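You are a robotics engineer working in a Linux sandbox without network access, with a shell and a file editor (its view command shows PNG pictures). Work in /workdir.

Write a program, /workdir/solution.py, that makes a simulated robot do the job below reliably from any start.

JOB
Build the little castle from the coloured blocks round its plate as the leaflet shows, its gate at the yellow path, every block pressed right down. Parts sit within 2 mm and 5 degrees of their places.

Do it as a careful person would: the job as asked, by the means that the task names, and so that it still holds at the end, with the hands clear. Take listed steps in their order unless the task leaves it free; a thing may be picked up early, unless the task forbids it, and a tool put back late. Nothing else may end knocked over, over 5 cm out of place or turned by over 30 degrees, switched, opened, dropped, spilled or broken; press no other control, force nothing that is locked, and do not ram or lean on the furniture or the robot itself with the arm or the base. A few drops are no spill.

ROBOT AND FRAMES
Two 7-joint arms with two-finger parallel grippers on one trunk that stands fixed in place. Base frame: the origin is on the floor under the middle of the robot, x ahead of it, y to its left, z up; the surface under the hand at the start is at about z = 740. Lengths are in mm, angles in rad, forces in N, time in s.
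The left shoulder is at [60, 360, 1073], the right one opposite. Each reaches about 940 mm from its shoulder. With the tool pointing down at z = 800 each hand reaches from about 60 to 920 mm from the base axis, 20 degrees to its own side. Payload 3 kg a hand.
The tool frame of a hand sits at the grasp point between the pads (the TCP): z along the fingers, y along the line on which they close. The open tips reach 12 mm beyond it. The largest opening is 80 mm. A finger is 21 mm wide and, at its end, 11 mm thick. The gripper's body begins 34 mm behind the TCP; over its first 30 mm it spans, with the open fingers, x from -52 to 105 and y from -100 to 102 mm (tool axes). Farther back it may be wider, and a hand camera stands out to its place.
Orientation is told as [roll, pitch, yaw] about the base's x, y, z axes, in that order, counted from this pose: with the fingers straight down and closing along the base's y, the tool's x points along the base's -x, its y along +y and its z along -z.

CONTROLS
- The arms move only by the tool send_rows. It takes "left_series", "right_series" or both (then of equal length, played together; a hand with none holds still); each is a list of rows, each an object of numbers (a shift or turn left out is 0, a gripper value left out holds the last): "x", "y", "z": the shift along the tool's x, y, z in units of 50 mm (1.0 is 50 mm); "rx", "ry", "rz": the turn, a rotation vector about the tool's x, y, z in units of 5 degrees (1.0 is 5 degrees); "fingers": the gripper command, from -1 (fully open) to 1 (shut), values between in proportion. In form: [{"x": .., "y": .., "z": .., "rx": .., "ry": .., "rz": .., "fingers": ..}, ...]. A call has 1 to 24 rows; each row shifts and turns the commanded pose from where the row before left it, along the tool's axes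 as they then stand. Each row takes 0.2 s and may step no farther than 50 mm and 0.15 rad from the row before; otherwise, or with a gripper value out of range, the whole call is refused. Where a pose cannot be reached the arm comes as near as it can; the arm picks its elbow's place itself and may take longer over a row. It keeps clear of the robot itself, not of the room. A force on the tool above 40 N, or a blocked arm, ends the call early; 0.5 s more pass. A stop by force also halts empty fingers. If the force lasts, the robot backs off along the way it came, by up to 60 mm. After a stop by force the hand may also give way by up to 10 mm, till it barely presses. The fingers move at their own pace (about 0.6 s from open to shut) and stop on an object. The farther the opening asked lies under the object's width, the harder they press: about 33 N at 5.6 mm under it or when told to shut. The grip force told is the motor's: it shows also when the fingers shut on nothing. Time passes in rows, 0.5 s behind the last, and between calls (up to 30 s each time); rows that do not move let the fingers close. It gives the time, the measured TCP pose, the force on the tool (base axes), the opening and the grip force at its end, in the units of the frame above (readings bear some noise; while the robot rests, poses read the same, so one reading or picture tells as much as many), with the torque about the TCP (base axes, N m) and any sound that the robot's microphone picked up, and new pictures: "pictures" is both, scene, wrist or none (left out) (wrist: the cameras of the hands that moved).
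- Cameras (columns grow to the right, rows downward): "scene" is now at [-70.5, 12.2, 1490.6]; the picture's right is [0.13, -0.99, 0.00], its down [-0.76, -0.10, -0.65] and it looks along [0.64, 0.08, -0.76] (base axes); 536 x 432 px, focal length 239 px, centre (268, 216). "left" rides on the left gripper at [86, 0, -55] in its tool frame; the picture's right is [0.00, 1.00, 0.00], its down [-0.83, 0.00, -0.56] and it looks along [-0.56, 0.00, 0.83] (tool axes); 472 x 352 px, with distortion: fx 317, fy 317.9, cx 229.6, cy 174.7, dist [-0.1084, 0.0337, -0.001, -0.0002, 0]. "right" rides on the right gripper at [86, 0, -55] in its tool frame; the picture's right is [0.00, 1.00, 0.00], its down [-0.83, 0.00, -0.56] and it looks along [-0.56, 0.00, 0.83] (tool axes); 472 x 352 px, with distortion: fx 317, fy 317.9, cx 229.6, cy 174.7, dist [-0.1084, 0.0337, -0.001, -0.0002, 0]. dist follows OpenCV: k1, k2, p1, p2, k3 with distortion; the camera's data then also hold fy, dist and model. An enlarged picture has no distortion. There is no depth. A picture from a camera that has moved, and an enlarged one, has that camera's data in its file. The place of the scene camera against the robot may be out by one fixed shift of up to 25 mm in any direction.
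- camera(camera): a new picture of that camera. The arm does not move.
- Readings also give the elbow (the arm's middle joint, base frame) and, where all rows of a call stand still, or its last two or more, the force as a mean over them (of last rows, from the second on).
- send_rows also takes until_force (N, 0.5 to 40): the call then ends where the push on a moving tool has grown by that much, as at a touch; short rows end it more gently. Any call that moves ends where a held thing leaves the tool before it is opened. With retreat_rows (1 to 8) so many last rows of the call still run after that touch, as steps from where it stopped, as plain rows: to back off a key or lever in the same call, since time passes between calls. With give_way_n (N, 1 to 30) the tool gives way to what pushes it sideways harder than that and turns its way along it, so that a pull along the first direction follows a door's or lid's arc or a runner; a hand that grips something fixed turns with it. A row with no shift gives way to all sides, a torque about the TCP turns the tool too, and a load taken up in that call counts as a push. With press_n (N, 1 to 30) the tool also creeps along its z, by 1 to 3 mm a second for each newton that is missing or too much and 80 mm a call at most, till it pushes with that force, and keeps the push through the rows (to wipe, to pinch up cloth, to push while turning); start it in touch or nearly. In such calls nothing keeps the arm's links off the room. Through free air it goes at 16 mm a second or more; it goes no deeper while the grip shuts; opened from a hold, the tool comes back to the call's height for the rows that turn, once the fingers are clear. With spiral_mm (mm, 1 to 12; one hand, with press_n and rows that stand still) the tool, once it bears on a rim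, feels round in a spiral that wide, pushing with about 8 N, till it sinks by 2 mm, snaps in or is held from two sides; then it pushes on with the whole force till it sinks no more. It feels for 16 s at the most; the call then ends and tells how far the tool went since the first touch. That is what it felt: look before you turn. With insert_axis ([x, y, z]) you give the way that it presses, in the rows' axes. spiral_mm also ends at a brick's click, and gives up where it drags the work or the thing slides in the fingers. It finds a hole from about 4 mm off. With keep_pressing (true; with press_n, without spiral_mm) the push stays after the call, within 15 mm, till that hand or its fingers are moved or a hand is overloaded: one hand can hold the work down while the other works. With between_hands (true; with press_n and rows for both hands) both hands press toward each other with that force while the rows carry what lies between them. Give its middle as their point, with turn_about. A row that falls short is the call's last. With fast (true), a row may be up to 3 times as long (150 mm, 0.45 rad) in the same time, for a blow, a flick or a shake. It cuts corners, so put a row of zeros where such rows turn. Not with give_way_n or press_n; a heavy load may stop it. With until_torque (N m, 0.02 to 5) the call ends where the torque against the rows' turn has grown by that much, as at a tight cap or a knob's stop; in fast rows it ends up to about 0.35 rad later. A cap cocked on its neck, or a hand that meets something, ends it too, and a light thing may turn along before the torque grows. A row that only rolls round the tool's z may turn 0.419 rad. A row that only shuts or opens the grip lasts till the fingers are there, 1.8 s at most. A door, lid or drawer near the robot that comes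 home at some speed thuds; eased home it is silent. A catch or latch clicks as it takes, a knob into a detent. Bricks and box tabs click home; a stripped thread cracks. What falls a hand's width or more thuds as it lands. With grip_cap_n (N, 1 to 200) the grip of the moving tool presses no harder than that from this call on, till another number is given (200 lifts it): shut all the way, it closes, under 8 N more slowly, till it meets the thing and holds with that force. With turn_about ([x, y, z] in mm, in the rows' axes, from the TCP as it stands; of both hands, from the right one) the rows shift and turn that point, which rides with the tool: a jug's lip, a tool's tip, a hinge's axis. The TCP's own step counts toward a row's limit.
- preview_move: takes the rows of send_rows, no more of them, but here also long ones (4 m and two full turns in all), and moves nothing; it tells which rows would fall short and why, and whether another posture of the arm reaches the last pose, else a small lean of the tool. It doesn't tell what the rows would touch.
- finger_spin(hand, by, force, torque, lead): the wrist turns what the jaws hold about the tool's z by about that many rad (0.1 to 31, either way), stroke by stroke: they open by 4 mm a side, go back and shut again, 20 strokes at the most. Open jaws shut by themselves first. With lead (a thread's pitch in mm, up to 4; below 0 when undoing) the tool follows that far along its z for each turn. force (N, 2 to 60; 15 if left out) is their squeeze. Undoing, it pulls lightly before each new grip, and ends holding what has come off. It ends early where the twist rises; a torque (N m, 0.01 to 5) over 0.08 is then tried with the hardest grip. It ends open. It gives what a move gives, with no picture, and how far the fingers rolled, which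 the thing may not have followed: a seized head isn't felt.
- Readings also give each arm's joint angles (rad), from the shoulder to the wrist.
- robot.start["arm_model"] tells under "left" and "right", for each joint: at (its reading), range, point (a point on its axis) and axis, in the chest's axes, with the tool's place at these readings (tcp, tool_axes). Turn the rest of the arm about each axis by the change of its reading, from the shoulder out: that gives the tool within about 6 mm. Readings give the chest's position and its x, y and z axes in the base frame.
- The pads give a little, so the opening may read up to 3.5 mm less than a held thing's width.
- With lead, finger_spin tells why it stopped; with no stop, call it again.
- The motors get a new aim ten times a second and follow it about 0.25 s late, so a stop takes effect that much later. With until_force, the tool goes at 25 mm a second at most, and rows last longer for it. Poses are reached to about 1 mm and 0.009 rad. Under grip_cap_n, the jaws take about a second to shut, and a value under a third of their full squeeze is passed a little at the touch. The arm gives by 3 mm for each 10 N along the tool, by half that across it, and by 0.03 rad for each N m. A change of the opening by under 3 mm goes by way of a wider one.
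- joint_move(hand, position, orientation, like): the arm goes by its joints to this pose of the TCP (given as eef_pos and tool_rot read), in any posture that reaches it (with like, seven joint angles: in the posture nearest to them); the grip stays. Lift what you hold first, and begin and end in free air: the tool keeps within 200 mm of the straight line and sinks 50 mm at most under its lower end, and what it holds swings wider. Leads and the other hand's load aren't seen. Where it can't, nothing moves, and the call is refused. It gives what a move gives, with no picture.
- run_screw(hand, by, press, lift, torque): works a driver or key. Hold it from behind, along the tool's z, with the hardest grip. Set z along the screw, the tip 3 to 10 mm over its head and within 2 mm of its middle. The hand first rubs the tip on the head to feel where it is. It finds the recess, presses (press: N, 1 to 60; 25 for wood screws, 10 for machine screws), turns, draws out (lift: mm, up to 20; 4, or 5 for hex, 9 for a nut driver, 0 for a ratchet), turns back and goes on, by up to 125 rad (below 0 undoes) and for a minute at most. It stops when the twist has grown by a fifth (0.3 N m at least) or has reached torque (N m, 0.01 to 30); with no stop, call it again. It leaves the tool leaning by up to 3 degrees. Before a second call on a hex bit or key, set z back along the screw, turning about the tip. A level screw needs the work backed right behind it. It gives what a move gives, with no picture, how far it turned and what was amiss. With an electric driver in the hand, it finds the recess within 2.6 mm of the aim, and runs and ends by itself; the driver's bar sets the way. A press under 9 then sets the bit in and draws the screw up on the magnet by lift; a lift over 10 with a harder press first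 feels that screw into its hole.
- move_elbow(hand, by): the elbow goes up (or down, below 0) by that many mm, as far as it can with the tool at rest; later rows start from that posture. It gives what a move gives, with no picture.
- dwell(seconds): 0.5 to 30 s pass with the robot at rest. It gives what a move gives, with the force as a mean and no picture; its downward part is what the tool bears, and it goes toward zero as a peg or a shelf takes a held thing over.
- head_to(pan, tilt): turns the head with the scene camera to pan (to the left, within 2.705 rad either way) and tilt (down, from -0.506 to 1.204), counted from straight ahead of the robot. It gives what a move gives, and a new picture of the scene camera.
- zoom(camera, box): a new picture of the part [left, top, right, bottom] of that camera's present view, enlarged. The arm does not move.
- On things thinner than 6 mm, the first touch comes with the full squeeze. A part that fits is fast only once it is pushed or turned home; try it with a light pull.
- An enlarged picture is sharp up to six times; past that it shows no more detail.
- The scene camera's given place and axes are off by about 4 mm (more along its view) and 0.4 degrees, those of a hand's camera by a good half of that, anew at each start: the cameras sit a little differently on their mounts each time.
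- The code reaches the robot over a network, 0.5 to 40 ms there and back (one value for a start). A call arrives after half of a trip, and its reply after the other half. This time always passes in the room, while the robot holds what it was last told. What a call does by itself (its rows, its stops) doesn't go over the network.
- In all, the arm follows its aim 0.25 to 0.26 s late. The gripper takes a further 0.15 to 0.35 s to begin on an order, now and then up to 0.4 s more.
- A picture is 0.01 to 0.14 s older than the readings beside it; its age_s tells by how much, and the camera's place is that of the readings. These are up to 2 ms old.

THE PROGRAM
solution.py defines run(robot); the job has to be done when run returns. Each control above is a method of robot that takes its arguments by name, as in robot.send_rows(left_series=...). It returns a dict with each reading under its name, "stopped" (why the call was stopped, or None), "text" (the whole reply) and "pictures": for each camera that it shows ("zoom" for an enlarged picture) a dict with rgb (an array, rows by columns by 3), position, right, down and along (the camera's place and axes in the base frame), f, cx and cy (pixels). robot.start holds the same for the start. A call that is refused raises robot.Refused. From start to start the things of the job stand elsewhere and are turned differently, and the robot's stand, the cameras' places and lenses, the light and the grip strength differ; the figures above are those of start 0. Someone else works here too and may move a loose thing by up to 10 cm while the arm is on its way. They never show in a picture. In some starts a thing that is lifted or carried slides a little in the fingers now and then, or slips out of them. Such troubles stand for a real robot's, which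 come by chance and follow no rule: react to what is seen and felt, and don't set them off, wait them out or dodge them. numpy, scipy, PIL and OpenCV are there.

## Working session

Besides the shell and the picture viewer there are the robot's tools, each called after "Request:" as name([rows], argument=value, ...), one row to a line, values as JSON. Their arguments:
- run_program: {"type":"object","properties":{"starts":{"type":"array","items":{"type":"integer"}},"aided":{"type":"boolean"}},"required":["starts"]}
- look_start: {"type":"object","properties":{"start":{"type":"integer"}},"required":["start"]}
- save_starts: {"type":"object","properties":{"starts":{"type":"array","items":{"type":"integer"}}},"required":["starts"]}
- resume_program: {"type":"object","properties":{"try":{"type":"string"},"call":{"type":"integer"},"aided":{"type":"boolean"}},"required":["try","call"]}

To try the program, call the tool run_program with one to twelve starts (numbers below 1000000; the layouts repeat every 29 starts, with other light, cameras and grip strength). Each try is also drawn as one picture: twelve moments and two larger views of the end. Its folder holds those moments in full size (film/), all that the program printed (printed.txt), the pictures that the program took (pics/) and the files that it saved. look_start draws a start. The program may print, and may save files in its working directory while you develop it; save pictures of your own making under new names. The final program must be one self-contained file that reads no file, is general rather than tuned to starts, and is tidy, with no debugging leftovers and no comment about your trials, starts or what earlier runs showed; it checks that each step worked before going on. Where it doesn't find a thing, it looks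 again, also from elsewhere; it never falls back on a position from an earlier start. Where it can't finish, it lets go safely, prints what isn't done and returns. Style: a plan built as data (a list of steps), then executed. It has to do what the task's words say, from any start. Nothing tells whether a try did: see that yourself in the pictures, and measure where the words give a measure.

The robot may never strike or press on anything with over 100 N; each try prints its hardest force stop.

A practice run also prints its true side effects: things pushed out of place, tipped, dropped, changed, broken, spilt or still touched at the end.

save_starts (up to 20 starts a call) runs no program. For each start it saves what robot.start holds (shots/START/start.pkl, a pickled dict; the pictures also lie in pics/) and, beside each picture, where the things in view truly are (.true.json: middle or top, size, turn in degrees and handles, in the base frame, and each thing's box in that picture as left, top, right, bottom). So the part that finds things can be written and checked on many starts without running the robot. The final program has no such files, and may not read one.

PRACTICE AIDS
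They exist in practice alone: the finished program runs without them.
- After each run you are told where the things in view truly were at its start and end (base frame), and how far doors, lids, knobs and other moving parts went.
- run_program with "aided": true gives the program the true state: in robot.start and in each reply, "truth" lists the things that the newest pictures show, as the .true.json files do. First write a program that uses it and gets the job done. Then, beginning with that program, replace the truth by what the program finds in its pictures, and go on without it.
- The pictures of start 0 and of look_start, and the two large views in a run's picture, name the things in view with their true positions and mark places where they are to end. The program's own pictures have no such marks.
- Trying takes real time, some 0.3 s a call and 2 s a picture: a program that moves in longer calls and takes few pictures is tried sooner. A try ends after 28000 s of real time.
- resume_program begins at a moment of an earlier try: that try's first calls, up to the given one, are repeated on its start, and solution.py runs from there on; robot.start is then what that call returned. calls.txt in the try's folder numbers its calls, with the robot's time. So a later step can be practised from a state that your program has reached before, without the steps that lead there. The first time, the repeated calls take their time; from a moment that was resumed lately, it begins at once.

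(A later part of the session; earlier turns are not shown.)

```bash
cd /workdir; cat src/b_vision.py
```

```text
# ---------------------------------------------------------------- pictures

def classify(chroma):
    """Label pixels by their colour ratios, which light and shade hardly change."""
    redness, yellowness = chroma[..., 0], chroma[..., 1]
    labels = np.full(redness.shape, WOOD, np.uint8)
    labels[redness + yellowness < 0.45] = GREY
    labels[yellowness - 2 * redness > 0.6] = YELLOW
    labels[redness < np.where(labels == YELLOW, -0.1, -0.24)] = GREEN
    labels[yellowness < -0.12] = BLUE
    labels[redness > np.clip(1.6 * yellowness, 0.45, 0.72)] = RED
    return labels


def sample(image, pixels, interpolation=cv2.INTER_NEAREST, outside=UNSEEN):
    pixels = pixels.astype(np.float32)
    return cv2.remap(image, pixels[..., 0], pixels[..., 1], interpolation, borderValue=outside)


def grown(mask, radius):
    return cv2.distanceTransform((~mask).astype(np.uint8), cv2.DIST_L2, 3) <= radius


class Picture:
    """An undistorted, labelled picture. A hand's picture is placed by the tool and the arm's mount."""

    def __init__(self, data, arm=None):
        self.focal = np.array([data["f"], data.get("fy", data["f"])])
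        self.middle = np.array([data["cx"], data["cy"]]) - 0.5
        rgb = data["rgb"]
        if data.get("dist") is not None:
            matrix = np.vstack([np.c_[np.diag(self.focal), self.middle], (0, 0, 1)])
            rgb = cv2.undistort(rgb, matrix, np.array(data["dist"], float))
        self.rgb = rgb.astype(np.float32)
        self.logs = np.log(cv2.GaussianBlur(self.rgb, (0, 0), 0.7) + 4)
        self.chroma = -np.diff(self.logs, axis=2)
        self.labels = classify(self.chroma)
        if arm is None:
            self.camera = frame(data["position"], np.c_[data["right"], data["down"], data["along"]])
        else:
            self.tool = arm.tool
            self.camera = arm.tool @ arm.mount
            fingers = grown(self.silhouette(finger_shape(arm.gap + 3), arm.tool), 14)
            self.labels[fingers & np.isin(self.labels, BACKGROUND)] = UNSEEN

    def pixels(self, points):
        """Where points given in the camera's frame show."""
        return points[..., :2] / np.maximum(points[..., 2:], 5.0) * self.focal + self.middle

    def project(self, points):
        return self.pixels(transform(inverse(self.camera), points))

    def scale(self, point):
        """Pixels per mm at a point."""
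        return self.focal[0] / max(transform(inverse(self.camera), point)[2], 30.0)

    def shows(self, point, margin=0.0):
        pixel, border = self.project(point), margin * self.scale(point)
        return bool(np.all(pixel > border) and np.all(pixel < np.array(self.labels.shape[::-1]) - border))

    def fill(self, parts):
        mask = np.zeros(self.labels.shape, np.uint8)
        for pixels in parts:
            hull = cv2.convexHull(np.clip(pixels * 16, -3e5, 3e5).round().astype(np.int32))
            cv2.fillConvexPoly(mask, hull, 1, shift=4)
        return mask

    def silhouette(self, shape, pose):
        return self.fill([self.project(transform(pose, part)) for part in shape]) > 0

    def outline(self, shape, relative):
        """Points on the outline of a shape posed in the camera's frame, with their pixels and normals."""
        parts = [self.pixels(transform(relative, part)) for part in shape]
        points, normals = [], []
        for part, pixels in zip(shape, parts):
            first = cv2.convexHull(pixels.astype(np.float32), returnPoints=False)[:, 0]
            second = np.roll(first, -1)
            sides = pixels[second] - pixels[first]
            lengths = np.hypot(*sides.T) + 1e-9
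            ends = np.cumsum(lengths)
            marks = np.arange(1.0, ends[-1], max(3.0, ends[-1] / 400))
            side = np.searchsorted(ends, marks)
            back = ((ends[side] - marks) / lengths[side])[:, None]
            points.append(part[first[side]] * back + part[second[side]] * (1 - back))
            normals.append(sides[side, ::-1] * (1, -1) / lengths[side, None])
        points, normals = np.vstack(points), np.vstack(normals)
        pixels = self.pixels(transform(relative, points))
        if len(points):
            free = sample(self.fill(parts), (pixels + 2.5 * normals)[None])[0] == 0
            points, pixels, normals = points[free], pixels[free], normals[free]
        return points, pixels, normals

    def edges(self, pixels, normals, inside, outside, reach, rim):
        """How far along each normal the nearest change from inside to outside lies; nan for none.

        The labels may end up to rim short of it, where glare or grazing light bleach a block.
        With no labels given for outside, any clear step in colour counts.
        """
        def profile(image, offsets, interpolation=cv2.INTER_LINEAR):
            return sample(image, pixels[:, None] + normals[:, None] * offsets[..., None], interpolation)

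        def jumps_in(image, offsets):
            values = profile(image, offsets)
            return np.linalg.norm(values[:, 6:] - values[:, :-6], axis=2)

        steps = np.arange(-reach - rim - 3, reach + 3.1, 0.5)
        labels = profile(self.labels, steps, cv2.INTER_NEAREST)
        within = np.isin(labels, inside)
        windows = np.lib.stride_tricks.sliding_window_view
        if outside is None:
            jumps = windows(jumps_in(self.logs, steps), 6, 1)
            changes = (jumps.argmax(2) == 2) & (jumps[..., 2] > 0.2) & within[:, :-11] & (labels[:, 11:] != UNSEEN)
        else:
            beyond = np.isin(labels, outside)
            changes = windows(within, 12, 1)[..., :6].all(2) & ~within[:, 6:-5] & windows(beyond, 12, 1)[..., 9:].all(2)
        places = steps[5:-6] + 0.25
        offsets = places[np.where(changes, np.abs(places), np.inf).argmin(1)]
        if rim:
            steps = np.arange(-3, rim + 2, 0.5)
            jumps = jumps_in(self.chroma, offsets[:, None] + steps)
            clear = jumps >= np.maximum(0.45 * jumps.max(1, keepdims=True), 0.1)
            clear[:, 1:] &= jumps[:, 1:] >= jumps[:, :-1]
            offsets = offsets + np.where(clear, steps[3:-3], 0).max(1)
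        for _ in range(2):
            colours = profile(self.rgb, offsets[:, None] + np.arange(-2.5, 2.6, 0.5))
            colours = colours - colours[:, -1:]
            contrast = (colours[:, 0] ** 2).sum(1)
            share = np.clip((colours * colours[:, :1]).sum(2) / (contrast[:, None] + 1), 0, 1)
            offsets = offsets + share.sum(1) / 2 - 2.75
        return np.where(changes.any(1) & (contrast > 100) & (np.abs(offsets) < reach + 1), offsets, np.nan)


# A shape seen in a picture: relative(values) is its pose in the camera's frame, inside and outside are
# the labels at its outline, and screen holds what may hide it. A block's colour ends somewhere between
# two outlines: leeway is 1 for the inner one and -1 for the outer one.
Sight = namedtuple("Sight", "picture shape relative inside outside leeway screen", defaults=(0, None))


def find_outline(sight, values, reach):
    """The outline points of a sight that meet an edge within reach (mm), their normals and those edges."""
    picture, relative = sight.picture, sight.relative(values)
    points, pixels, normals = picture.outline(sight.shape, relative)
    if len(points) and sight.screen is not None:
        shown = ~sight.screen.hide(transform(picture.camera @ relative, points), picture.camera[:3, 3])
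        points, pixels, normals = points[shown], pixels[shown], normals[shown]
    if not len(points):
        return points, normals, pixels, 1.0
    scale = picture.focal[0] / max(relative[2, 3], 30.0)
    span = max(3.0, reach * scale)
    offsets = picture.edges(pixels, normals, sight.inside, sight.outside, span, abs(sight.leeway) * BLEACHED_RIM * scale)
    met = offsets * sight.leeway < 1 + scale
    return points[met], normals[met], pixels[met] + normals[met] * offsets[met, None], span


def fit(start, spreads, sights, reaches):
    """Adjust the values until the outlines lie on the pictures' edges.

    Gives the values and the number of outline points that agree with them.
    """
    start = np.array(start, float)
    values, stiffness, agreeing = start.copy(), 1 / np.array(spreads, float) ** 2, 0
    for reach in reaches:
        outlines = [find_outline(sight, values, reach) for sight in sights]

        def misfit(trial):
            return np.concatenate([np.zeros(0)] + [
                ((sight.picture.pixels(transform(sight.relative(trial), points)) - edges) * normals).sum(1)
                for sight, (points, normals, edges, _) in zip(sights, outlines)])

        errors = misfit(values)
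        if len(errors) < 10:
            return values, 0
        tolerance = np.concatenate([np.full(len(points), span / 4) for points, _, _, span in outlines])
        slopes = np.stack([(misfit(values + 1e-4 * axis) - errors) / 1e-4 for axis in np.eye(len(values))], 1)
        step = np.zeros(len(values))
        for _ in range(8):
            weights = 1 / (1 + ((errors + slopes @ step) / tolerance) ** 2)
            step = -np.linalg.solve(slopes.T @ (slopes * weights[:, None]) + np.diag(stiffness),
                                    slopes.T @ (weights * errors) + stiffness * (values - start))
        values = values + step
        agreeing = int((np.abs(errors + slopes @ step) < 2 * tolerance).sum())
    return values, agreeing


def fit_block(block, pose_of, spreads, pictures, reaches, others=()):
    """The block in that pose_of(values) which suits the pictures best, and how many outline points agree."""
    outside = [label for label in (*BACKGROUND, *COLOURS) if label != block.colour]
    screen = Boxes([box for other in others for box in other.boxes()]) if others else None
    sights = [Sight(picture, shape, lambda values, view=inverse(picture.camera): view @ pose_of(values),
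                    [block.colour], outside, leeway, screen)
              for picture in pictures for shape, leeway in ((block.shape, -1), (block.crown(), 1))]
    values, agreeing = fit(np.zeros(len(spreads)), spreads, sights, reaches)
    return block.at(pose_of(values)), agreeing


def fit_held(load, picture):
    """How a held block (posed in the tool's frame) sits between the pads, where it can only slide and swing."""
    def pose_of(values):
        return frame(values[:3], turn((0, values[3], 0))) @ load.pose

    view = inverse(picture.camera) @ picture.tool
    sight = Sight(picture, load.shape, lambda values: view @ pose_of(values), [load.colour, WOOD], None)
    fits = [fit((along, 0, down, swing), (1, 0.3, 1, 0.02), [sight], (3, 2, 1, 1))
            for along, down, swing in itertools.product((0, -5, 5), (0, 5, 10), (0, -0.12, 0.12))]
    values, agreeing = max(fits, key=lambda found: found[1] * (1.25 if found is fits[0] else 1))
    pose = pose_of(values * (1, 0, 1, 1))
    return load.at(pose) if agreeing > 40 and match(load.at(picture.tool @ pose), [picture]).fill > 0.9 else None


def sliding(pose, pivot):
    """Poses reached by shifting along x and y and turning about the upright through pivot."""
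    return lambda values: level(*(pivot + (values[0], values[1], 0)), values[2]) @ frame(-pivot) @ pose


Match = namedtuple("Match", "seen fill spill gain")


def match(block, pictures, others=()):
    """How well a block explains the pictures.

    seen: the area of its colour in its silhouettes; fill: the share of that against plain background
    on its crown; spill: the share of its surroundings with its colour that no other block accounts for.
    """
    own = pale = empty = spilt = around = 0.0
    for picture in pictures:
        scale = picture.scale(block.centre())
        inside = picture.silhouette(block.shape, block.pose)
        coloured = picture.labels == block.colour
        lacking = picture.silhouette(block.crown(), block.pose) & (picture.labels <= GREY)
        pale += lacking.sum() / scale ** 2
        empty += (lacking & ~grown(coloured, 1 + BLEACHED_RIM * scale)).sum() / scale ** 2
        for other in others:
            if other.colour == block.colour and np.linalg.norm(other.centre() - block.centre()) < 250:
                coloured &= ~grown(picture.silhouette(other.shape, other.pose), 1 + scale)
        ring = grown(inside, 1 + 6 * scale) & ~grown(inside, 1 + 1.5 * scale)
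        own += (inside & coloured).sum() / scale ** 2
        spilt += (ring & coloured).sum() / scale ** 2
        around += ring.sum() / scale ** 2
    return Match(own, own / (own + empty + 1), spilt / (around + 1), own - pale - empty)


class Map:
    """A grid of cells on a level plane."""

    def __init__(self, low, high, cell):
        self.low, self.cell = np.array(low, float), cell
        self.x, self.y = np.meshgrid(np.arange(low[0], high[0], cell), np.arange(low[1], high[1], cell), indexing="ij")

    def points(self, z):
        return np.stack([self.x, self.y, np.full(self.x.shape, z)], -1)

    def labels(self, picture, z):
        return sample(picture.labels, picture.project(self.points(z)))

    def search(self, layers, patterns, radius, yaws, window=np.s_[:, :]):
        """The (x, y, yaw) at which the patterns, functions of local x and y, suit their layers best."""
        ticks = np.arange(-(radius // self.cell), radius // self.cell + 1) * self.cell
        x, y = np.meshgrid(ticks, ticks, indexing="ij")
        best = (-np.inf,)
        for yaw in yaws:
            local = np.cos(yaw) * x + np.sin(yaw) * y, np.cos(yaw) * y - np.sin(yaw) * x
            score = sum(cv2.filter2D(layer[window].astype(np.float32), -1, pattern(*local).astype(np.float32),
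                                     borderType=cv2.BORDER_CONSTANT) for layer, pattern in zip(layers, patterns))
            cell = np.unravel_index(score.argmax(), score.shape)
            best = max(best, (score[cell], self.x[window][cell], self.y[window][cell], yaw))
        return best[1:]


def rectangle(x, y, low, high, half_y):
    return (x >= low) & (x <= high) & (np.abs(y) <= half_y)


def spot_plate(picture, low, high):
    """Roughly where the grey plate with its yellow path lies."""
    grid = Map(low, high, 4.0)
    labels = grid.labels(picture, TABLE_Z + PLATE_THICK)
    half_x, half_y = PLATE_HALF

    def plate(x, y):
        return 2.0 * rectangle(x, y, -half_x, half_x, half_y) - rectangle(x, y, -half_x - 30, half_x + 30, half_y + 30)

    def path(x, y):
        return 4.0 * rectangle(x, y, -half_x, PATH_DEPTH - half_x, PATH_HALF)

    grey = (labels == GREY) - 1.0 * (labels == WOOD)
    x, y, yaw = grid.search([grey, (labels == YELLOW) - 0.5 * (labels == GREY)], [plate, path], 220,
                            np.radians(np.arange(-180, 180, 4)))
    pose = level(x, y, TABLE_Z + PLATE_THICK, yaw)
    found = (picture.labels[picture.silhouette(PLATE_SHAPE, pose)] == GREY).sum()
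    return pose if found > 0.5 * 4 * half_x * half_y * picture.scale(pose[:3, 3]) ** 2 * -picture.camera[2, 2] else None


def calibrate(albums, plate):
    """The plate's pose and the cameras' mounts that together explain each hand's pictures of the plate."""
    def plate_of(values):
        return level(*(plate[:3, 3] + values[:3]), heading(plate) + values[3])

    def mount_of(values, hand):
        shift, angles = values[4:].reshape(-1, 2, 3)[hand]
        return NOMINAL_MOUNT @ frame(shift, turn(angles))

    sights = []
    for hand, album in enumerate(albums):
        for picture in album:
            def relative(values, tool=picture.tool, hand=hand):
                return inverse(tool @ mount_of(values, hand)) @ plate_of(values)
            sights += [Sight(picture, PLATE_SHAPE, relative, [GREY], [WOOD]),
                       Sight(picture, PATH_SHAPE, relative, [YELLOW, WOOD], [GREY])]
    spreads = [10, 10, 0.1, 0.1] + ([1] * 3 + [0.003] * 3) * len(albums)
    values, agreeing = fit(np.zeros(len(spreads)), spreads, sights, (14, 9, 5, 3, 2, 2))
    if agreeing < 60 * len(sights) or min(map(len, albums)) < 2:
        raise Mishap("the plate's outline is not clear in the hands' pictures")
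    return plate_of(values), [mount_of(values, hand) for hand in range(len(albums))]


def find_leaflet(pictures, plate):
    """The pose of the leaflet, from its pale lower edge behind the plate."""
    grid = Map(plate[:2, 3] + (PLATE_HALF[0], -600), plate[:2, 3] + (650, 600), 4.0)
    views = [grid.labels(picture, TABLE_Z + 2) for picture in pictures]
    pale, wood = (sum(1.0 * (labels == label) for labels in views) for label in BACKGROUND[::-1])
    layer = (pale - 2 * wood) / (pale + 2 * wood + 0.5)

    def edge(x, y):
        return 2.0 * rectangle(x, y, 0, 30, LEAFLET_HALF) - rectangle(x, y, -30, 30, LEAFLET_HALF + 30)

    x, y, yaw = grid.search([layer], [edge], 250, heading(plate) + np.radians(np.arange(-40, 41, 2)))
    pose = level(x, y, TABLE_Z + 2, yaw)
    pose_of = sliding(pose, pose[:3, 3])
    sights = [Sight(picture, LEAFLET_SHAPE, lambda values, view=inverse(picture.camera): view @ pose_of(values),
                    [GREY], [WOOD]) for picture in pictures if picture.shows(pose[:3, 3], -100)]
    values, agreeing = fit(np.zeros(3), (10, 10, 0.1), sights, (10, 6, 3))
    return pose_of(values) if agreeing > 60 else None


def resting(studs):
    """The ways in which a block can rest on the table: upright, then on an end, then on a side."""
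    middle, quarter = frame((0, 0, -COURSE / 2)), np.pi / 2
    return [frame((0, 0, TABLE_Z))] + [
        frame((0, 0, TABLE_Z + height), turn(way * quarter * np.array(axis))) @ middle
        for height, axis in ((half_length(studs), (0, 1, 0)), (WIDTH / 2, (1, 0, 0))) for way in (1, -1)]


def best_views(pictures, point):
    def slant(picture):
        ray = point - picture.camera[:3, 3]
        return np.linalg.norm(ray) ** 2 / -ray[2]
    return sorted((picture for picture in pictures if picture.shows(point)), key=slant)[:4]


def settle(block, pictures, reaches, others):
    """The block, slid on the table to where its outline suits the pictures."""
    return fit_block(block, sliding(block.pose, block.centre()), (8, 8, 0.3), pictures, reaches, others)[0]


def identify(grid, patch, window, colour, pictures, table, others):
    """The block that best explains a patch of footprint, if any does."""
    views = best_views(pictures, grid.points(table + 25)[patch].mean(0))
    places = {}
    for studs in {slot.studs for slot in PLAN if slot.colour == colour} | {1}:
        def footprint(x, y, half=half_length(studs)):
            return rectangle(x, y, -half, half, WIDTH / 2)
        places[studs] = grid.search([2.0 * patch - 1], [footprint], 72, np.radians(np.arange(0, 180, 7.5)), window)

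    def tried(studs, rest, quarters):
        x, y, yaw = places[1 if abs(rest[2, 0]) > 0.5 else studs]
        guess = Block(colour, studs, level(x, y, 0, yaw + quarters * np.pi / 2) @ rest)
        block = settle(guess, views, (8, 6, 4, 3, 2), others)
        return match(block, views, others), block

    sizes = sorted({slot.studs for slot in PLAN if slot.colour == colour})
    trials = [tried(studs, resting(studs)[0], quarters) for studs in sizes
              for quarters in ((0, 1 / 3, 2 / 3) if studs == 1 else (0,))]
    fit_of, block = max(trials, key=lambda trial: trial[0].gain)
    if fit_of.fill < 0.96 or fit_of.spill > 0.03:
        trials += [tried(studs, rest, quarters) for studs in sizes for rest in resting(studs)[1 + 2 * (studs == 1)::2]
                   for quarters in ((0, 2) if studs > 1 and abs(rest[2, 0]) < 0.5 else range(4))]
        fit_of, block = max(trials, key=lambda trial: trial[0].gain * (1.05 if trial[1].upright() else 1))
    return block if fit_of.fill > 0.8 and fit_of.spill < 0.5 and fit_of.seen > 600 else None


def find_blocks(pictures, grid, table, fixed, built):
    """The blocks on the table, found where all views agree that a column is filled with one colour."""
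    votes = np.zeros((UNSEEN + 1, *grid.x.shape))
    for picture in pictures:
        castle = np.zeros(picture.labels.shape, bool)
        for block in built:
            castle |= picture.silhouette(block.shape, block.pose)
        bleached = grown(np.isin(picture.labels, list(COLOURS)), 3) & (picture.labels <= GREY)
        labels = np.where(grown(castle, 2) | bleached, UNSEEN, picture.labels).astype(np.uint8)
        for height in (30, 34, 38):
            votes += sample(labels, picture.project(grid.points(table + height))) == np.arange(UNSEEN + 1)[:, None, None]
    free = fixed.distance(grid.points(table + 5).reshape(-1, 3)).reshape(grid.x.shape) > 0
    leading = votes[RED:UNSEEN].argmax(0) + RED
    blocks = []
    for colour in COLOURS:
        filled = free & (leading == colour) & (votes[colour] >= 2) & (votes[colour] > 3 * (votes[WOOD] + votes[GREY]))
        while True:
            filled = cv2.morphologyEx(filled.astype(np.uint8), cv2.MORPH_OPEN, np.ones((3, 3), np.uint8))
            count, parts, stats, _ = cv2.connectedComponentsWithStats(filled, connectivity=4)
            if count < 2 or stats[1:, cv2.CC_STAT_AREA].max() * grid.cell ** 2 < 350:
                break
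            largest = 1 + stats[1:, cv2.CC_STAT_AREA].argmax()
            left, top, width, height = stats[largest, :4]
            window = np.s_[max(top - 25, 0):top + height + 25, max(left - 25, 0):left + width + 25]
            patch = parts == largest
            block = identify(grid, patch, window, colour, pictures, table, blocks + built)
            if block is not None:
                covered = Boxes(block.boxes()).distance(grid.points(table + 27)[patch]) < 7
                if covered.any():
                    blocks.append(block)
                    patch[patch] = covered
            filled[patch] = 0
    return blocks
```

```bash
cd /workdir; cat src/c_arm.py src/d_world.py
```

```text
# ---------------------------------------------------------------- the arms

NOMINAL_MOUNT = frame((86, 0, -55), turn((0, -0.597, 0)) @ turn((0, 0, np.pi / 2)))
OPEN = 80.0


def finger_shape(gap):
    """Both fingers in the tool's frame: each a tip and a shank that flares outward."""
    inner = gap / 2
    tip = corners((-10.5, inner, -5), (10.5, inner + 13, 12))
    shank = np.array([(x, inner + y, z) for x in (-10.5, 10.5)
                      for y, z in ((7, -3), (13, -3), (26, -25), (26, -36), (12, -36))], float)
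    return [part * (1, side, 1) for part in (tip, shank) for side in (1, -1)]


def surface(low, high, spacing):
    """Points on the faces of a box."""
    axes = [np.linspace(a, b, int(np.ceil((b - a) / spacing)) + 1) for a, b in zip(low, high)]
    points = np.array(list(itertools.product(*axes)))
    return points[((points == low) | (points == high)).any(1)]


@lru_cache(None)
def block_points(studs):
    return surface((-half_length(studs), -WIDTH / 2, 0), (half_length(studs), WIDTH / 2, HEIGHT), 20)


@lru_cache(None)
def hand_spheres(gap):
    """The hand as spheres (x, y, z, radius) in the tool's frame."""
    groups = []
    for part in finger_shape(gap):
        between = (part[:, None] + part[None]).reshape(-1, 3) / 2
        groups.append((np.unique(between, axis=0), 0))
    groups += [(surface((-14, -96, -60), (14, 96, -40), 16), 7),
               (surface((-16, -88, -92), (16, 88, -62), 30), 18),
               (surface((-44, -10, -78), (-36, 10, -56), 22), 11),
               (surface((82, -5, -68), (96, 5, -52), 16), 13),
               (np.array([(40, 0, -90), (62, 0, -77)]), 13),
               (np.array([(0, 0, z) for z in (-120, -160, -200, -250)]), 60),
               (np.array([(52, 52, -135), (52, -52, -135), (-52, 52, -135), (-52, -52, -135)]), 36)]
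    return np.vstack([np.c_[points, np.full(len(points), radius)] for points, radius in groups])


class Arm:
    """One arm: where it is, where it was told to be, and how it gets elsewhere."""

    def __init__(self, robot, name):
        self.robot, self.name = robot, name
        self.side = 1 if name == "left" else -1
        self.shoulder = np.array([60.0, 360.0 * self.side, 1073.0])
        self.rest = frame((320, 480 * self.side, 1060), pointing_down(0, 0, 0))
        self.mount = NOMINAL_MOUNT
        self.load = None  # the block in the fingers, posed in the tool's frame
        self.posture = None  # the joint angles that it first had at its rest
        self.read(robot.start)
        self.aim = self.tool

    def read(self, reply):
        self.tool = frame(reply[self.name + "_eef_pos"], pointing_down(*reply[self.name + "_tool_rot"]))
        self.gap = reply[self.name + "_finger_gap"]
        self.joints = reply[self.name + "_joint angles"]

    def look(self):
        return Picture(self.robot.camera(camera=self.name)["pictures"][self.name], self)

    def angles(self, pose):
        """The tool's lean from straight down, its yaw as the wrist counts it, and the middle of that range."""
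        axis = np.cross((0, 0, -1), pose[:3, 2])
        lean = axis * np.arccos(np.clip(-pose[2, 2], -1, 1)) / (np.linalg.norm(axis) + 1e-12)
        upright = turn(-lean) @ pose[:3, :3]
        outward = pose[:3, 3] - self.shoulder
        middle = np.arctan2(outward[1], outward[0]) - self.side * np.pi / 4
        return lean, middle + wrap(np.arctan2(-upright[0, 1], upright[1, 1]) - middle), middle

    def wrist(self, pose):
        behind = transform(pose, (0, 0, -207))
        inward = self.shoulder - behind
        inward -= pose[:3, 2] * (inward @ pose[:3, 2])
        return behind + 88 * inward / np.linalg.norm(inward)

    def reaches(self, pose, slack=0.0):
        lean, yaw, middle = self.angles(pose)
        stretch = np.linalg.norm(self.wrist(pose) - self.shoulder)
        return 225 - slack < stretch < 710 + slack and abs(yaw - middle) < 2.65 + slack / 50 and np.linalg.norm(lean) < 1.1

    def spheres(self, pose, gap, load=None):
        """The hand, its load and the lowest place of the forearm, with the tool at this pose."""
        local = hand_spheres(round(gap))
        if load is not None:
            local = np.vstack([local, np.c_[transform(load.pose, block_points(load.studs)),
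                                            np.zeros(len(block_points(load.studs)))]])
        wrist = self.wrist(pose)
        forearm = wrist + np.linspace(0, 0.5, 6)[:, None] * (self.shoulder - wrist)
        return np.vstack([np.c_[transform(pose, local[:, :3]), local[:, 3]], np.c_[forearm, np.full(6, 65)]])

    def between(self, start, goal, shares):
        """Poses on the straight way from start to goal, turning the way that the wrist allows."""
        (lean, yaw, _), (goal_lean, goal_yaw, _) = self.angles(start), self.angles(goal)
        return [frame(start[:3, 3] + share * (goal[:3, 3] - start[:3, 3]),
                      turn(lean + share * (goal_lean - lean)) @ pointing_down(0, 0, yaw + share * (goal_yaw - yaw)))
                for share in shares]

    def steps(self, start, goal, length, angle):
        """How many steps of this length and angle the way takes."""
        (lean, yaw, _), (goal_lean, goal_yaw, _) = self.angles(start), self.angles(goal)
        turning = np.linalg.norm(goal_lean - lean) + abs(goal_yaw - yaw)
        return int(np.ceil(max(np.linalg.norm(goal[:3, 3] - start[:3, 3]) / length, turning / angle, 1)))

    def way(self, start, goal, length, angle):
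        count = self.steps(start, goal, length, angle)
        return self.between(start, goal, np.arange(1, count + 1) / count)

    def rows(self, poses):
        rows = []
        for before, after in zip([self.aim] + poses, poses):
            step = inverse(before) @ after
            numbers = np.r_[step[:3, 3] / 50, np.degrees(turn_vector(step[:3, :3])) / 5]
            rows.append(dict(zip(("x", "y", "z", "rx", "ry", "rz"), numbers.round(6).tolist())))
        return rows

    def can_follow(self, stations):
        """Whether the robot says that it can pass through these poses in turn."""
        poses = []
        for start, goal in zip([self.aim] + stations, stations):
            poses += self.way(start, goal, 400, 1.2)
        try:
            reply = self.robot.preview_move(**{self.name + "_series": self.rows(poses[:24])})
        except self.robot.Refused:
            return True
        return "fall short" not in reply["text"]

    def send(self, poses, gap=None, **options):
        """Run through the poses, one a row. Gives the reason if the robot stopped early."""
        for first in range(0, len(poses), 24):
            batch = poses[first:first + 24]
            rows = self.rows(batch)
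            if gap is not None:
                rows[0]["fingers"] = 1 - 2 * min(gap, OPEN) / OPEN
            reply = self.robot.send_rows(**{self.name + "_series": rows}, **options)
            self.read(reply)
            short = "out of reach" in reply["text"]
            self.aim = self.tool if reply["stopped"] or short else batch[-1]
            if reply["stopped"] or short:
                return reply["stopped"] or "a pose is out of reach"
        return None

    def move(self, goal, gap=None):
        """Go straight to a pose through free air, starting and ending gently."""
        count = self.steps(self.aim, goal, 31, 0.093) + 1
        shares = np.arange(1, count + 1) / count
        reason = self.send(self.between(self.aim, goal, shares ** 2 * (3 - 2 * shares)), gap)
        if reason:
            raise Mishap(reason)
        if apart(self.tool, goal)[0] > 5:
            self.aim = self.tool

    def trim(self, goal, tolerance):
        """Bring the measured pose over the goal."""
        for _ in range(3):
            shift, error = goal[:3, 3] - self.tool[:3, 3], turn_vector(goal[:3, :3] @ self.tool[:3, :3].T)
            angle = np.linalg.norm(error)
            if np.hypot(*shift[:2]) < tolerance and angle < 0.018 * tolerance:
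                break
            share = 1.0 if angle > 0.02 else 0.5 if angle > 0.006 else 0.0
            self.move(frame(self.aim[:3, 3] + shift * (1, 1, 0), turn(share * error) @ self.aim[:3, :3]))

    def feel(self, direction, stages, force):
        """Advance by stages of (distance, step) till the push has grown by force. Gives whether it did."""
        marks = np.cumsum(np.concatenate([
            np.full(int(np.ceil(distance / step)), distance / np.ceil(distance / step)) for distance, step in stages]))
        reason = self.send([frame(mark * np.array(direction)) @ self.aim for mark in marks], until_force=force)
        if reason and "force" not in reason:
            raise Mishap(reason)
        return bool(reason)

    def fingers(self, gap):
        self.send([self.aim], gap)

    def twisted(self):
        """Whether the elbow has wandered to one side."""
        return abs(self.joints[2]) > 0.8

    def resume_posture(self):
        """At its rest, bring the elbow back up."""
        if self.posture is None:
            self.posture = self.joints
        if np.abs(np.subtract(self.joints, self.posture)).max() > 0.3:
            self.read(self.robot.joint_move(hand=self.name, position=self.rest[:3, 3].tolist(),
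                                            orientation=[0, 0, 0], like=self.posture))
            self.aim = self.rest


# ---------------------------------------------------------------- the table

# Views of the plate for calibration: yaw from the way out of the shoulder, pitch, distance.
PLATE_VIEWS = [(0.0, 0.45, 340), (1.2, 0.0, 300), (-1.3, 0.2, 300), (-2.7, 0.4, 300)]
# Rounds of views of the table, as places in the plate's frame. The later ones serve if a block is missing.
TABLE_VIEWS = [[(x, y) for y, xs in ((390, (0, 220)), (130, (220, 0)), (-130, (0, 220)), (-390, (220, 0))) for x in xs],
               [(x, y) for y in (480, 240, 0, -240, -480) for x in (-110, 110, 320)]]


class Site:
    """What stands on the table, and safe ways for the hands among it."""

    def __init__(self, robot):
        self.robot = robot
        self.arms = [Arm(robot, "left"), Arm(robot, "right")]
        self.plate = self.leaflet = None
        self.loose, self.built = [], []
        self.ground = []  # points known to lie on the table
        self.bumps = []  # grips on the way to which the hand met something
        self.calibrated = self.surveyed = False

    def seat(self, slot):
        """The block of a slot, in its place."""
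        back = slot.runs == "back"
        middle = (slot.studs - 1) / 2
        x = FIRST_ROW + PITCH * (slot.row + middle * back)
        y = PITCH * (3.5 - slot.column - middle * (not back))
        return Block(slot.colour, slot.studs, self.plate @ level(x, y, COURSE * slot.course, 0 if back else np.pi / 2))

    def fixtures(self):
        boxes = [(frame(), (200, -1500, 0), (1500, 1500, TABLE_Z))]
        if self.plate is not None:
            across = stud_places(8)[-1] + STUD_HALF
            boxes += [(self.plate, (-PLATE_HALF[0], -PLATE_HALF[1], -PLATE_THICK), (*PLATE_HALF, 0)),
                      (self.plate, (FIRST_ROW - STUD_HALF, -across, 0),
                       (FIRST_ROW + 3 * PITCH + STUD_HALF, across, HEIGHT - COURSE))]
        if self.leaflet is not None:
            boxes.append((self.leaflet @ spin((0, LEAFLET_LEAN, 0)), (-4, -LEAFLET_HALF - 4, -5),
                          (150, LEAFLET_HALF + 4, LEAFLET_LENGTH + 4)))
        return boxes

    def obstacles(self, arm, loose=None, parked=True):
        """All that this arm must keep clear of, with the other hand at its rest or where it is now."""
        blocks = self.built + (self.loose if loose is None else loose)
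        hands = [(other.rest if parked else other.aim, (-90, -120, -330), (120, 120, 30))
                 for other in self.arms if other is not arm]
        return Boxes(self.fixtures() + hands + [box for block in blocks for box in block.boxes()])

    def route(self, arm, start, goal, gap, load=None, parked=True):
        """Stations on a short way up, across and down that has room to spare; None if there is none."""
        obstacles = self.obstacles(arm, parked=parked)

        def room(pose):
            return obstacles.gaps(arm.spheres(pose, gap, load)).min() if arm.reaches(pose, 6) else -np.inf

        def raised(pose, height, inward):
            outward = (pose[:3, 3] - arm.shoulder) * (1, 1, 0)
            inward = min(inward / np.linalg.norm(outward), max(1 - 450 / np.linalg.norm(outward), 0))
            return lifted(frame(-inward * outward) @ pose, max(height - pose[2, 3], 0))

        least = min(room(start) - 2, room(goal) - 2, 8)
        best, lowest = None, np.inf
        for rise, inward in itertools.product((0, 30, 70, 120, 180, 250), (0, 60, 180)):
            height = min(start[2, 3], goal[2, 3]) + rise
            stations = [raised(start, height, inward), raised(goal, height, inward), goal]
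            legs = [(first, second) for first, second in zip([start] + stations, stations) if max(apart(first, second)) > 0.01]
            cost = sum(apart(*leg)[0] for leg in legs)
            for pose in (pose for leg in legs for pose in arm.way(*leg, 25, 0.25)):
                if cost < lowest:
                    free = room(pose)
                    cost += max(35 - free, 0) ** 2 / 6 if free > least else np.inf
            if cost < lowest:
                best, lowest = [second for _, second in legs], cost
        return best

    def travel(self, arm, goal, gap=None):
        """Take a hand through free air to a pose, with the other one out of the way."""
        if goal is not arm.rest:
            self.park([other for other in self.arms if other is not arm])
        stations = self.route(arm, arm.aim, goal, max(arm.gap, gap or 0), arm.load, parked=False)
        if stations is None:
            raise Mishap("no clear way for the %s hand" % arm.name)
        for station in stations:
            arm.move(station, gap)

    def park(self, arms):
        for arm in arms:
            if apart(arm.aim, arm.rest)[0] > 10:
                self.travel(arm, arm.rest, OPEN)
                arm.resume_posture()

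    def view(self, arm, target, distance, yaw, pitch):
        """Pictures of a point: one, from nearer the shoulder if need be, or none."""
        rotation = pointing_down(0, pitch, yaw)
        pose = frame(-rotation @ transform(arm.mount, (0, 0, distance)), rotation)
        axis = np.cross(target - arm.shoulder, (0, 0, 1))
        obstacles = self.obstacles(arm)
        for swing in np.arange(0, 0.8, 0.15):
            goal = frame(target, turn(swing * axis / np.linalg.norm(axis))) @ pose
            if arm.reaches(goal, -10) and obstacles.gaps(arm.spheres(goal, OPEN)).min() > 40:
                self.travel(arm, goal, OPEN)
                return [arm.look()]
        return []

    def neighbours(self, block):
        """The loose blocks close to a block, the nearest first."""
        points = transform(block.pose, block_points(block.studs))
        gaps = {other: Boxes(other.boxes()).distance(points).min() for other in self.loose if other is not block}
        return sorted((other for other in gaps if gaps[other] < 50), key=gaps.get)

    def nearest_arm(self, point):
        return min(self.arms, key=lambda arm: np.linalg.norm(point - arm.shoulder))

    def find_plate(self):
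        """Spot the plate with the head, then measure it and calibrate the hands' cameras on it."""
        self.park(self.arms)
        for pan, tilt in ((0, 0.87), (-0.4, 0.8), (0.4, 0.8)):
            picture = Picture(self.robot.head_to(pan=pan, tilt=tilt)["pictures"]["scene"])
            rough = spot_plate(picture, (200, -700), (950, 700))
            if rough is None:
                continue
            for picture in self.view(self.nearest_arm(rough[:3, 3]), rough[:3, 3], 400, heading(rough), 0.45):
                self.plate = spot_plate(picture, rough[:2, 3] - 260, rough[:2, 3] + 260)
            if self.plate is not None:
                break
        else:
            raise Mishap("the plate is not to be seen")
        albums = []
        for arm in self.arms:
            outward = self.plate[:3, 3] - arm.shoulder
            albums.append([picture for yaw, pitch, distance in PLATE_VIEWS for picture in self.view(
                arm, self.plate[:3, 3], distance, np.arctan2(outward[1], outward[0]) + arm.side * yaw, pitch)])
        self.plate, mounts = calibrate(albums, self.plate)
        for arm, mount in zip(self.arms, mounts):
            arm.mount = mount
        self.calibrated = True

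    def survey(self):
        """Find the leaflet and all loose blocks afresh."""
        pictures = []
        grid = Map(self.plate[:2, 3] - (280, 680), self.plate[:2, 3] + (480, 680), 3.0)
        for places in TABLE_VIEWS:
            for x, y in places:
                target = transform(self.plate, (x, y, 0))
                pictures += self.view(self.nearest_arm(target), target, 450, heading(self.plate), 0.55)
            leaflet = find_leaflet(pictures, self.plate)
            self.leaflet = self.leaflet if leaflet is None else leaflet
            self.loose = find_blocks(pictures, grid, TABLE_Z, Boxes(self.fixtures()), self.built)
            if self.leaflet is not None and len(self.loose + self.built) >= len(PLAN):
                break
        if self.leaflet is None:
            raise Mishap("the leaflet is not to be seen")
        self.ground += [block.centre()[:2] for block in self.loose]
        self.surveyed = True

    def confirm(self, block, picture):
        """Measure a loose block in a close picture, and check that nothing near it has moved."""
        others = [other for other in self.loose + self.built if other is not block]
        measured = settle(block, [picture], (6, 3, 2, 1.2, 1.2), others)
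        agreement = match(measured, [picture], others)
        if agreement.fill < 0.93 or agreement.spill > 0.05 or agreement.seen < 300:
            raise Mishap("the block is not where it was")
        block.pose = measured.pose
        strange = picture.silhouette([corners((-60, -60, 0), (60, 60, 30))], level(*block.centre()[:2], TABLE_Z, 0))
        strange &= np.isin(picture.labels, list(COLOURS))
        known = picture.silhouette(PATH_SHAPE, self.plate) | picture.silhouette(LEAFLET_SHAPE, self.leaflet)
        for other in others + [block]:
            known |= picture.silhouette(other.shape, other.pose)
        scale = picture.scale(block.centre())
        if (strange & ~grown(known, 5 * scale)).sum() > 200 * scale ** 2:
            raise Mishap("something has been moved near the block")
```

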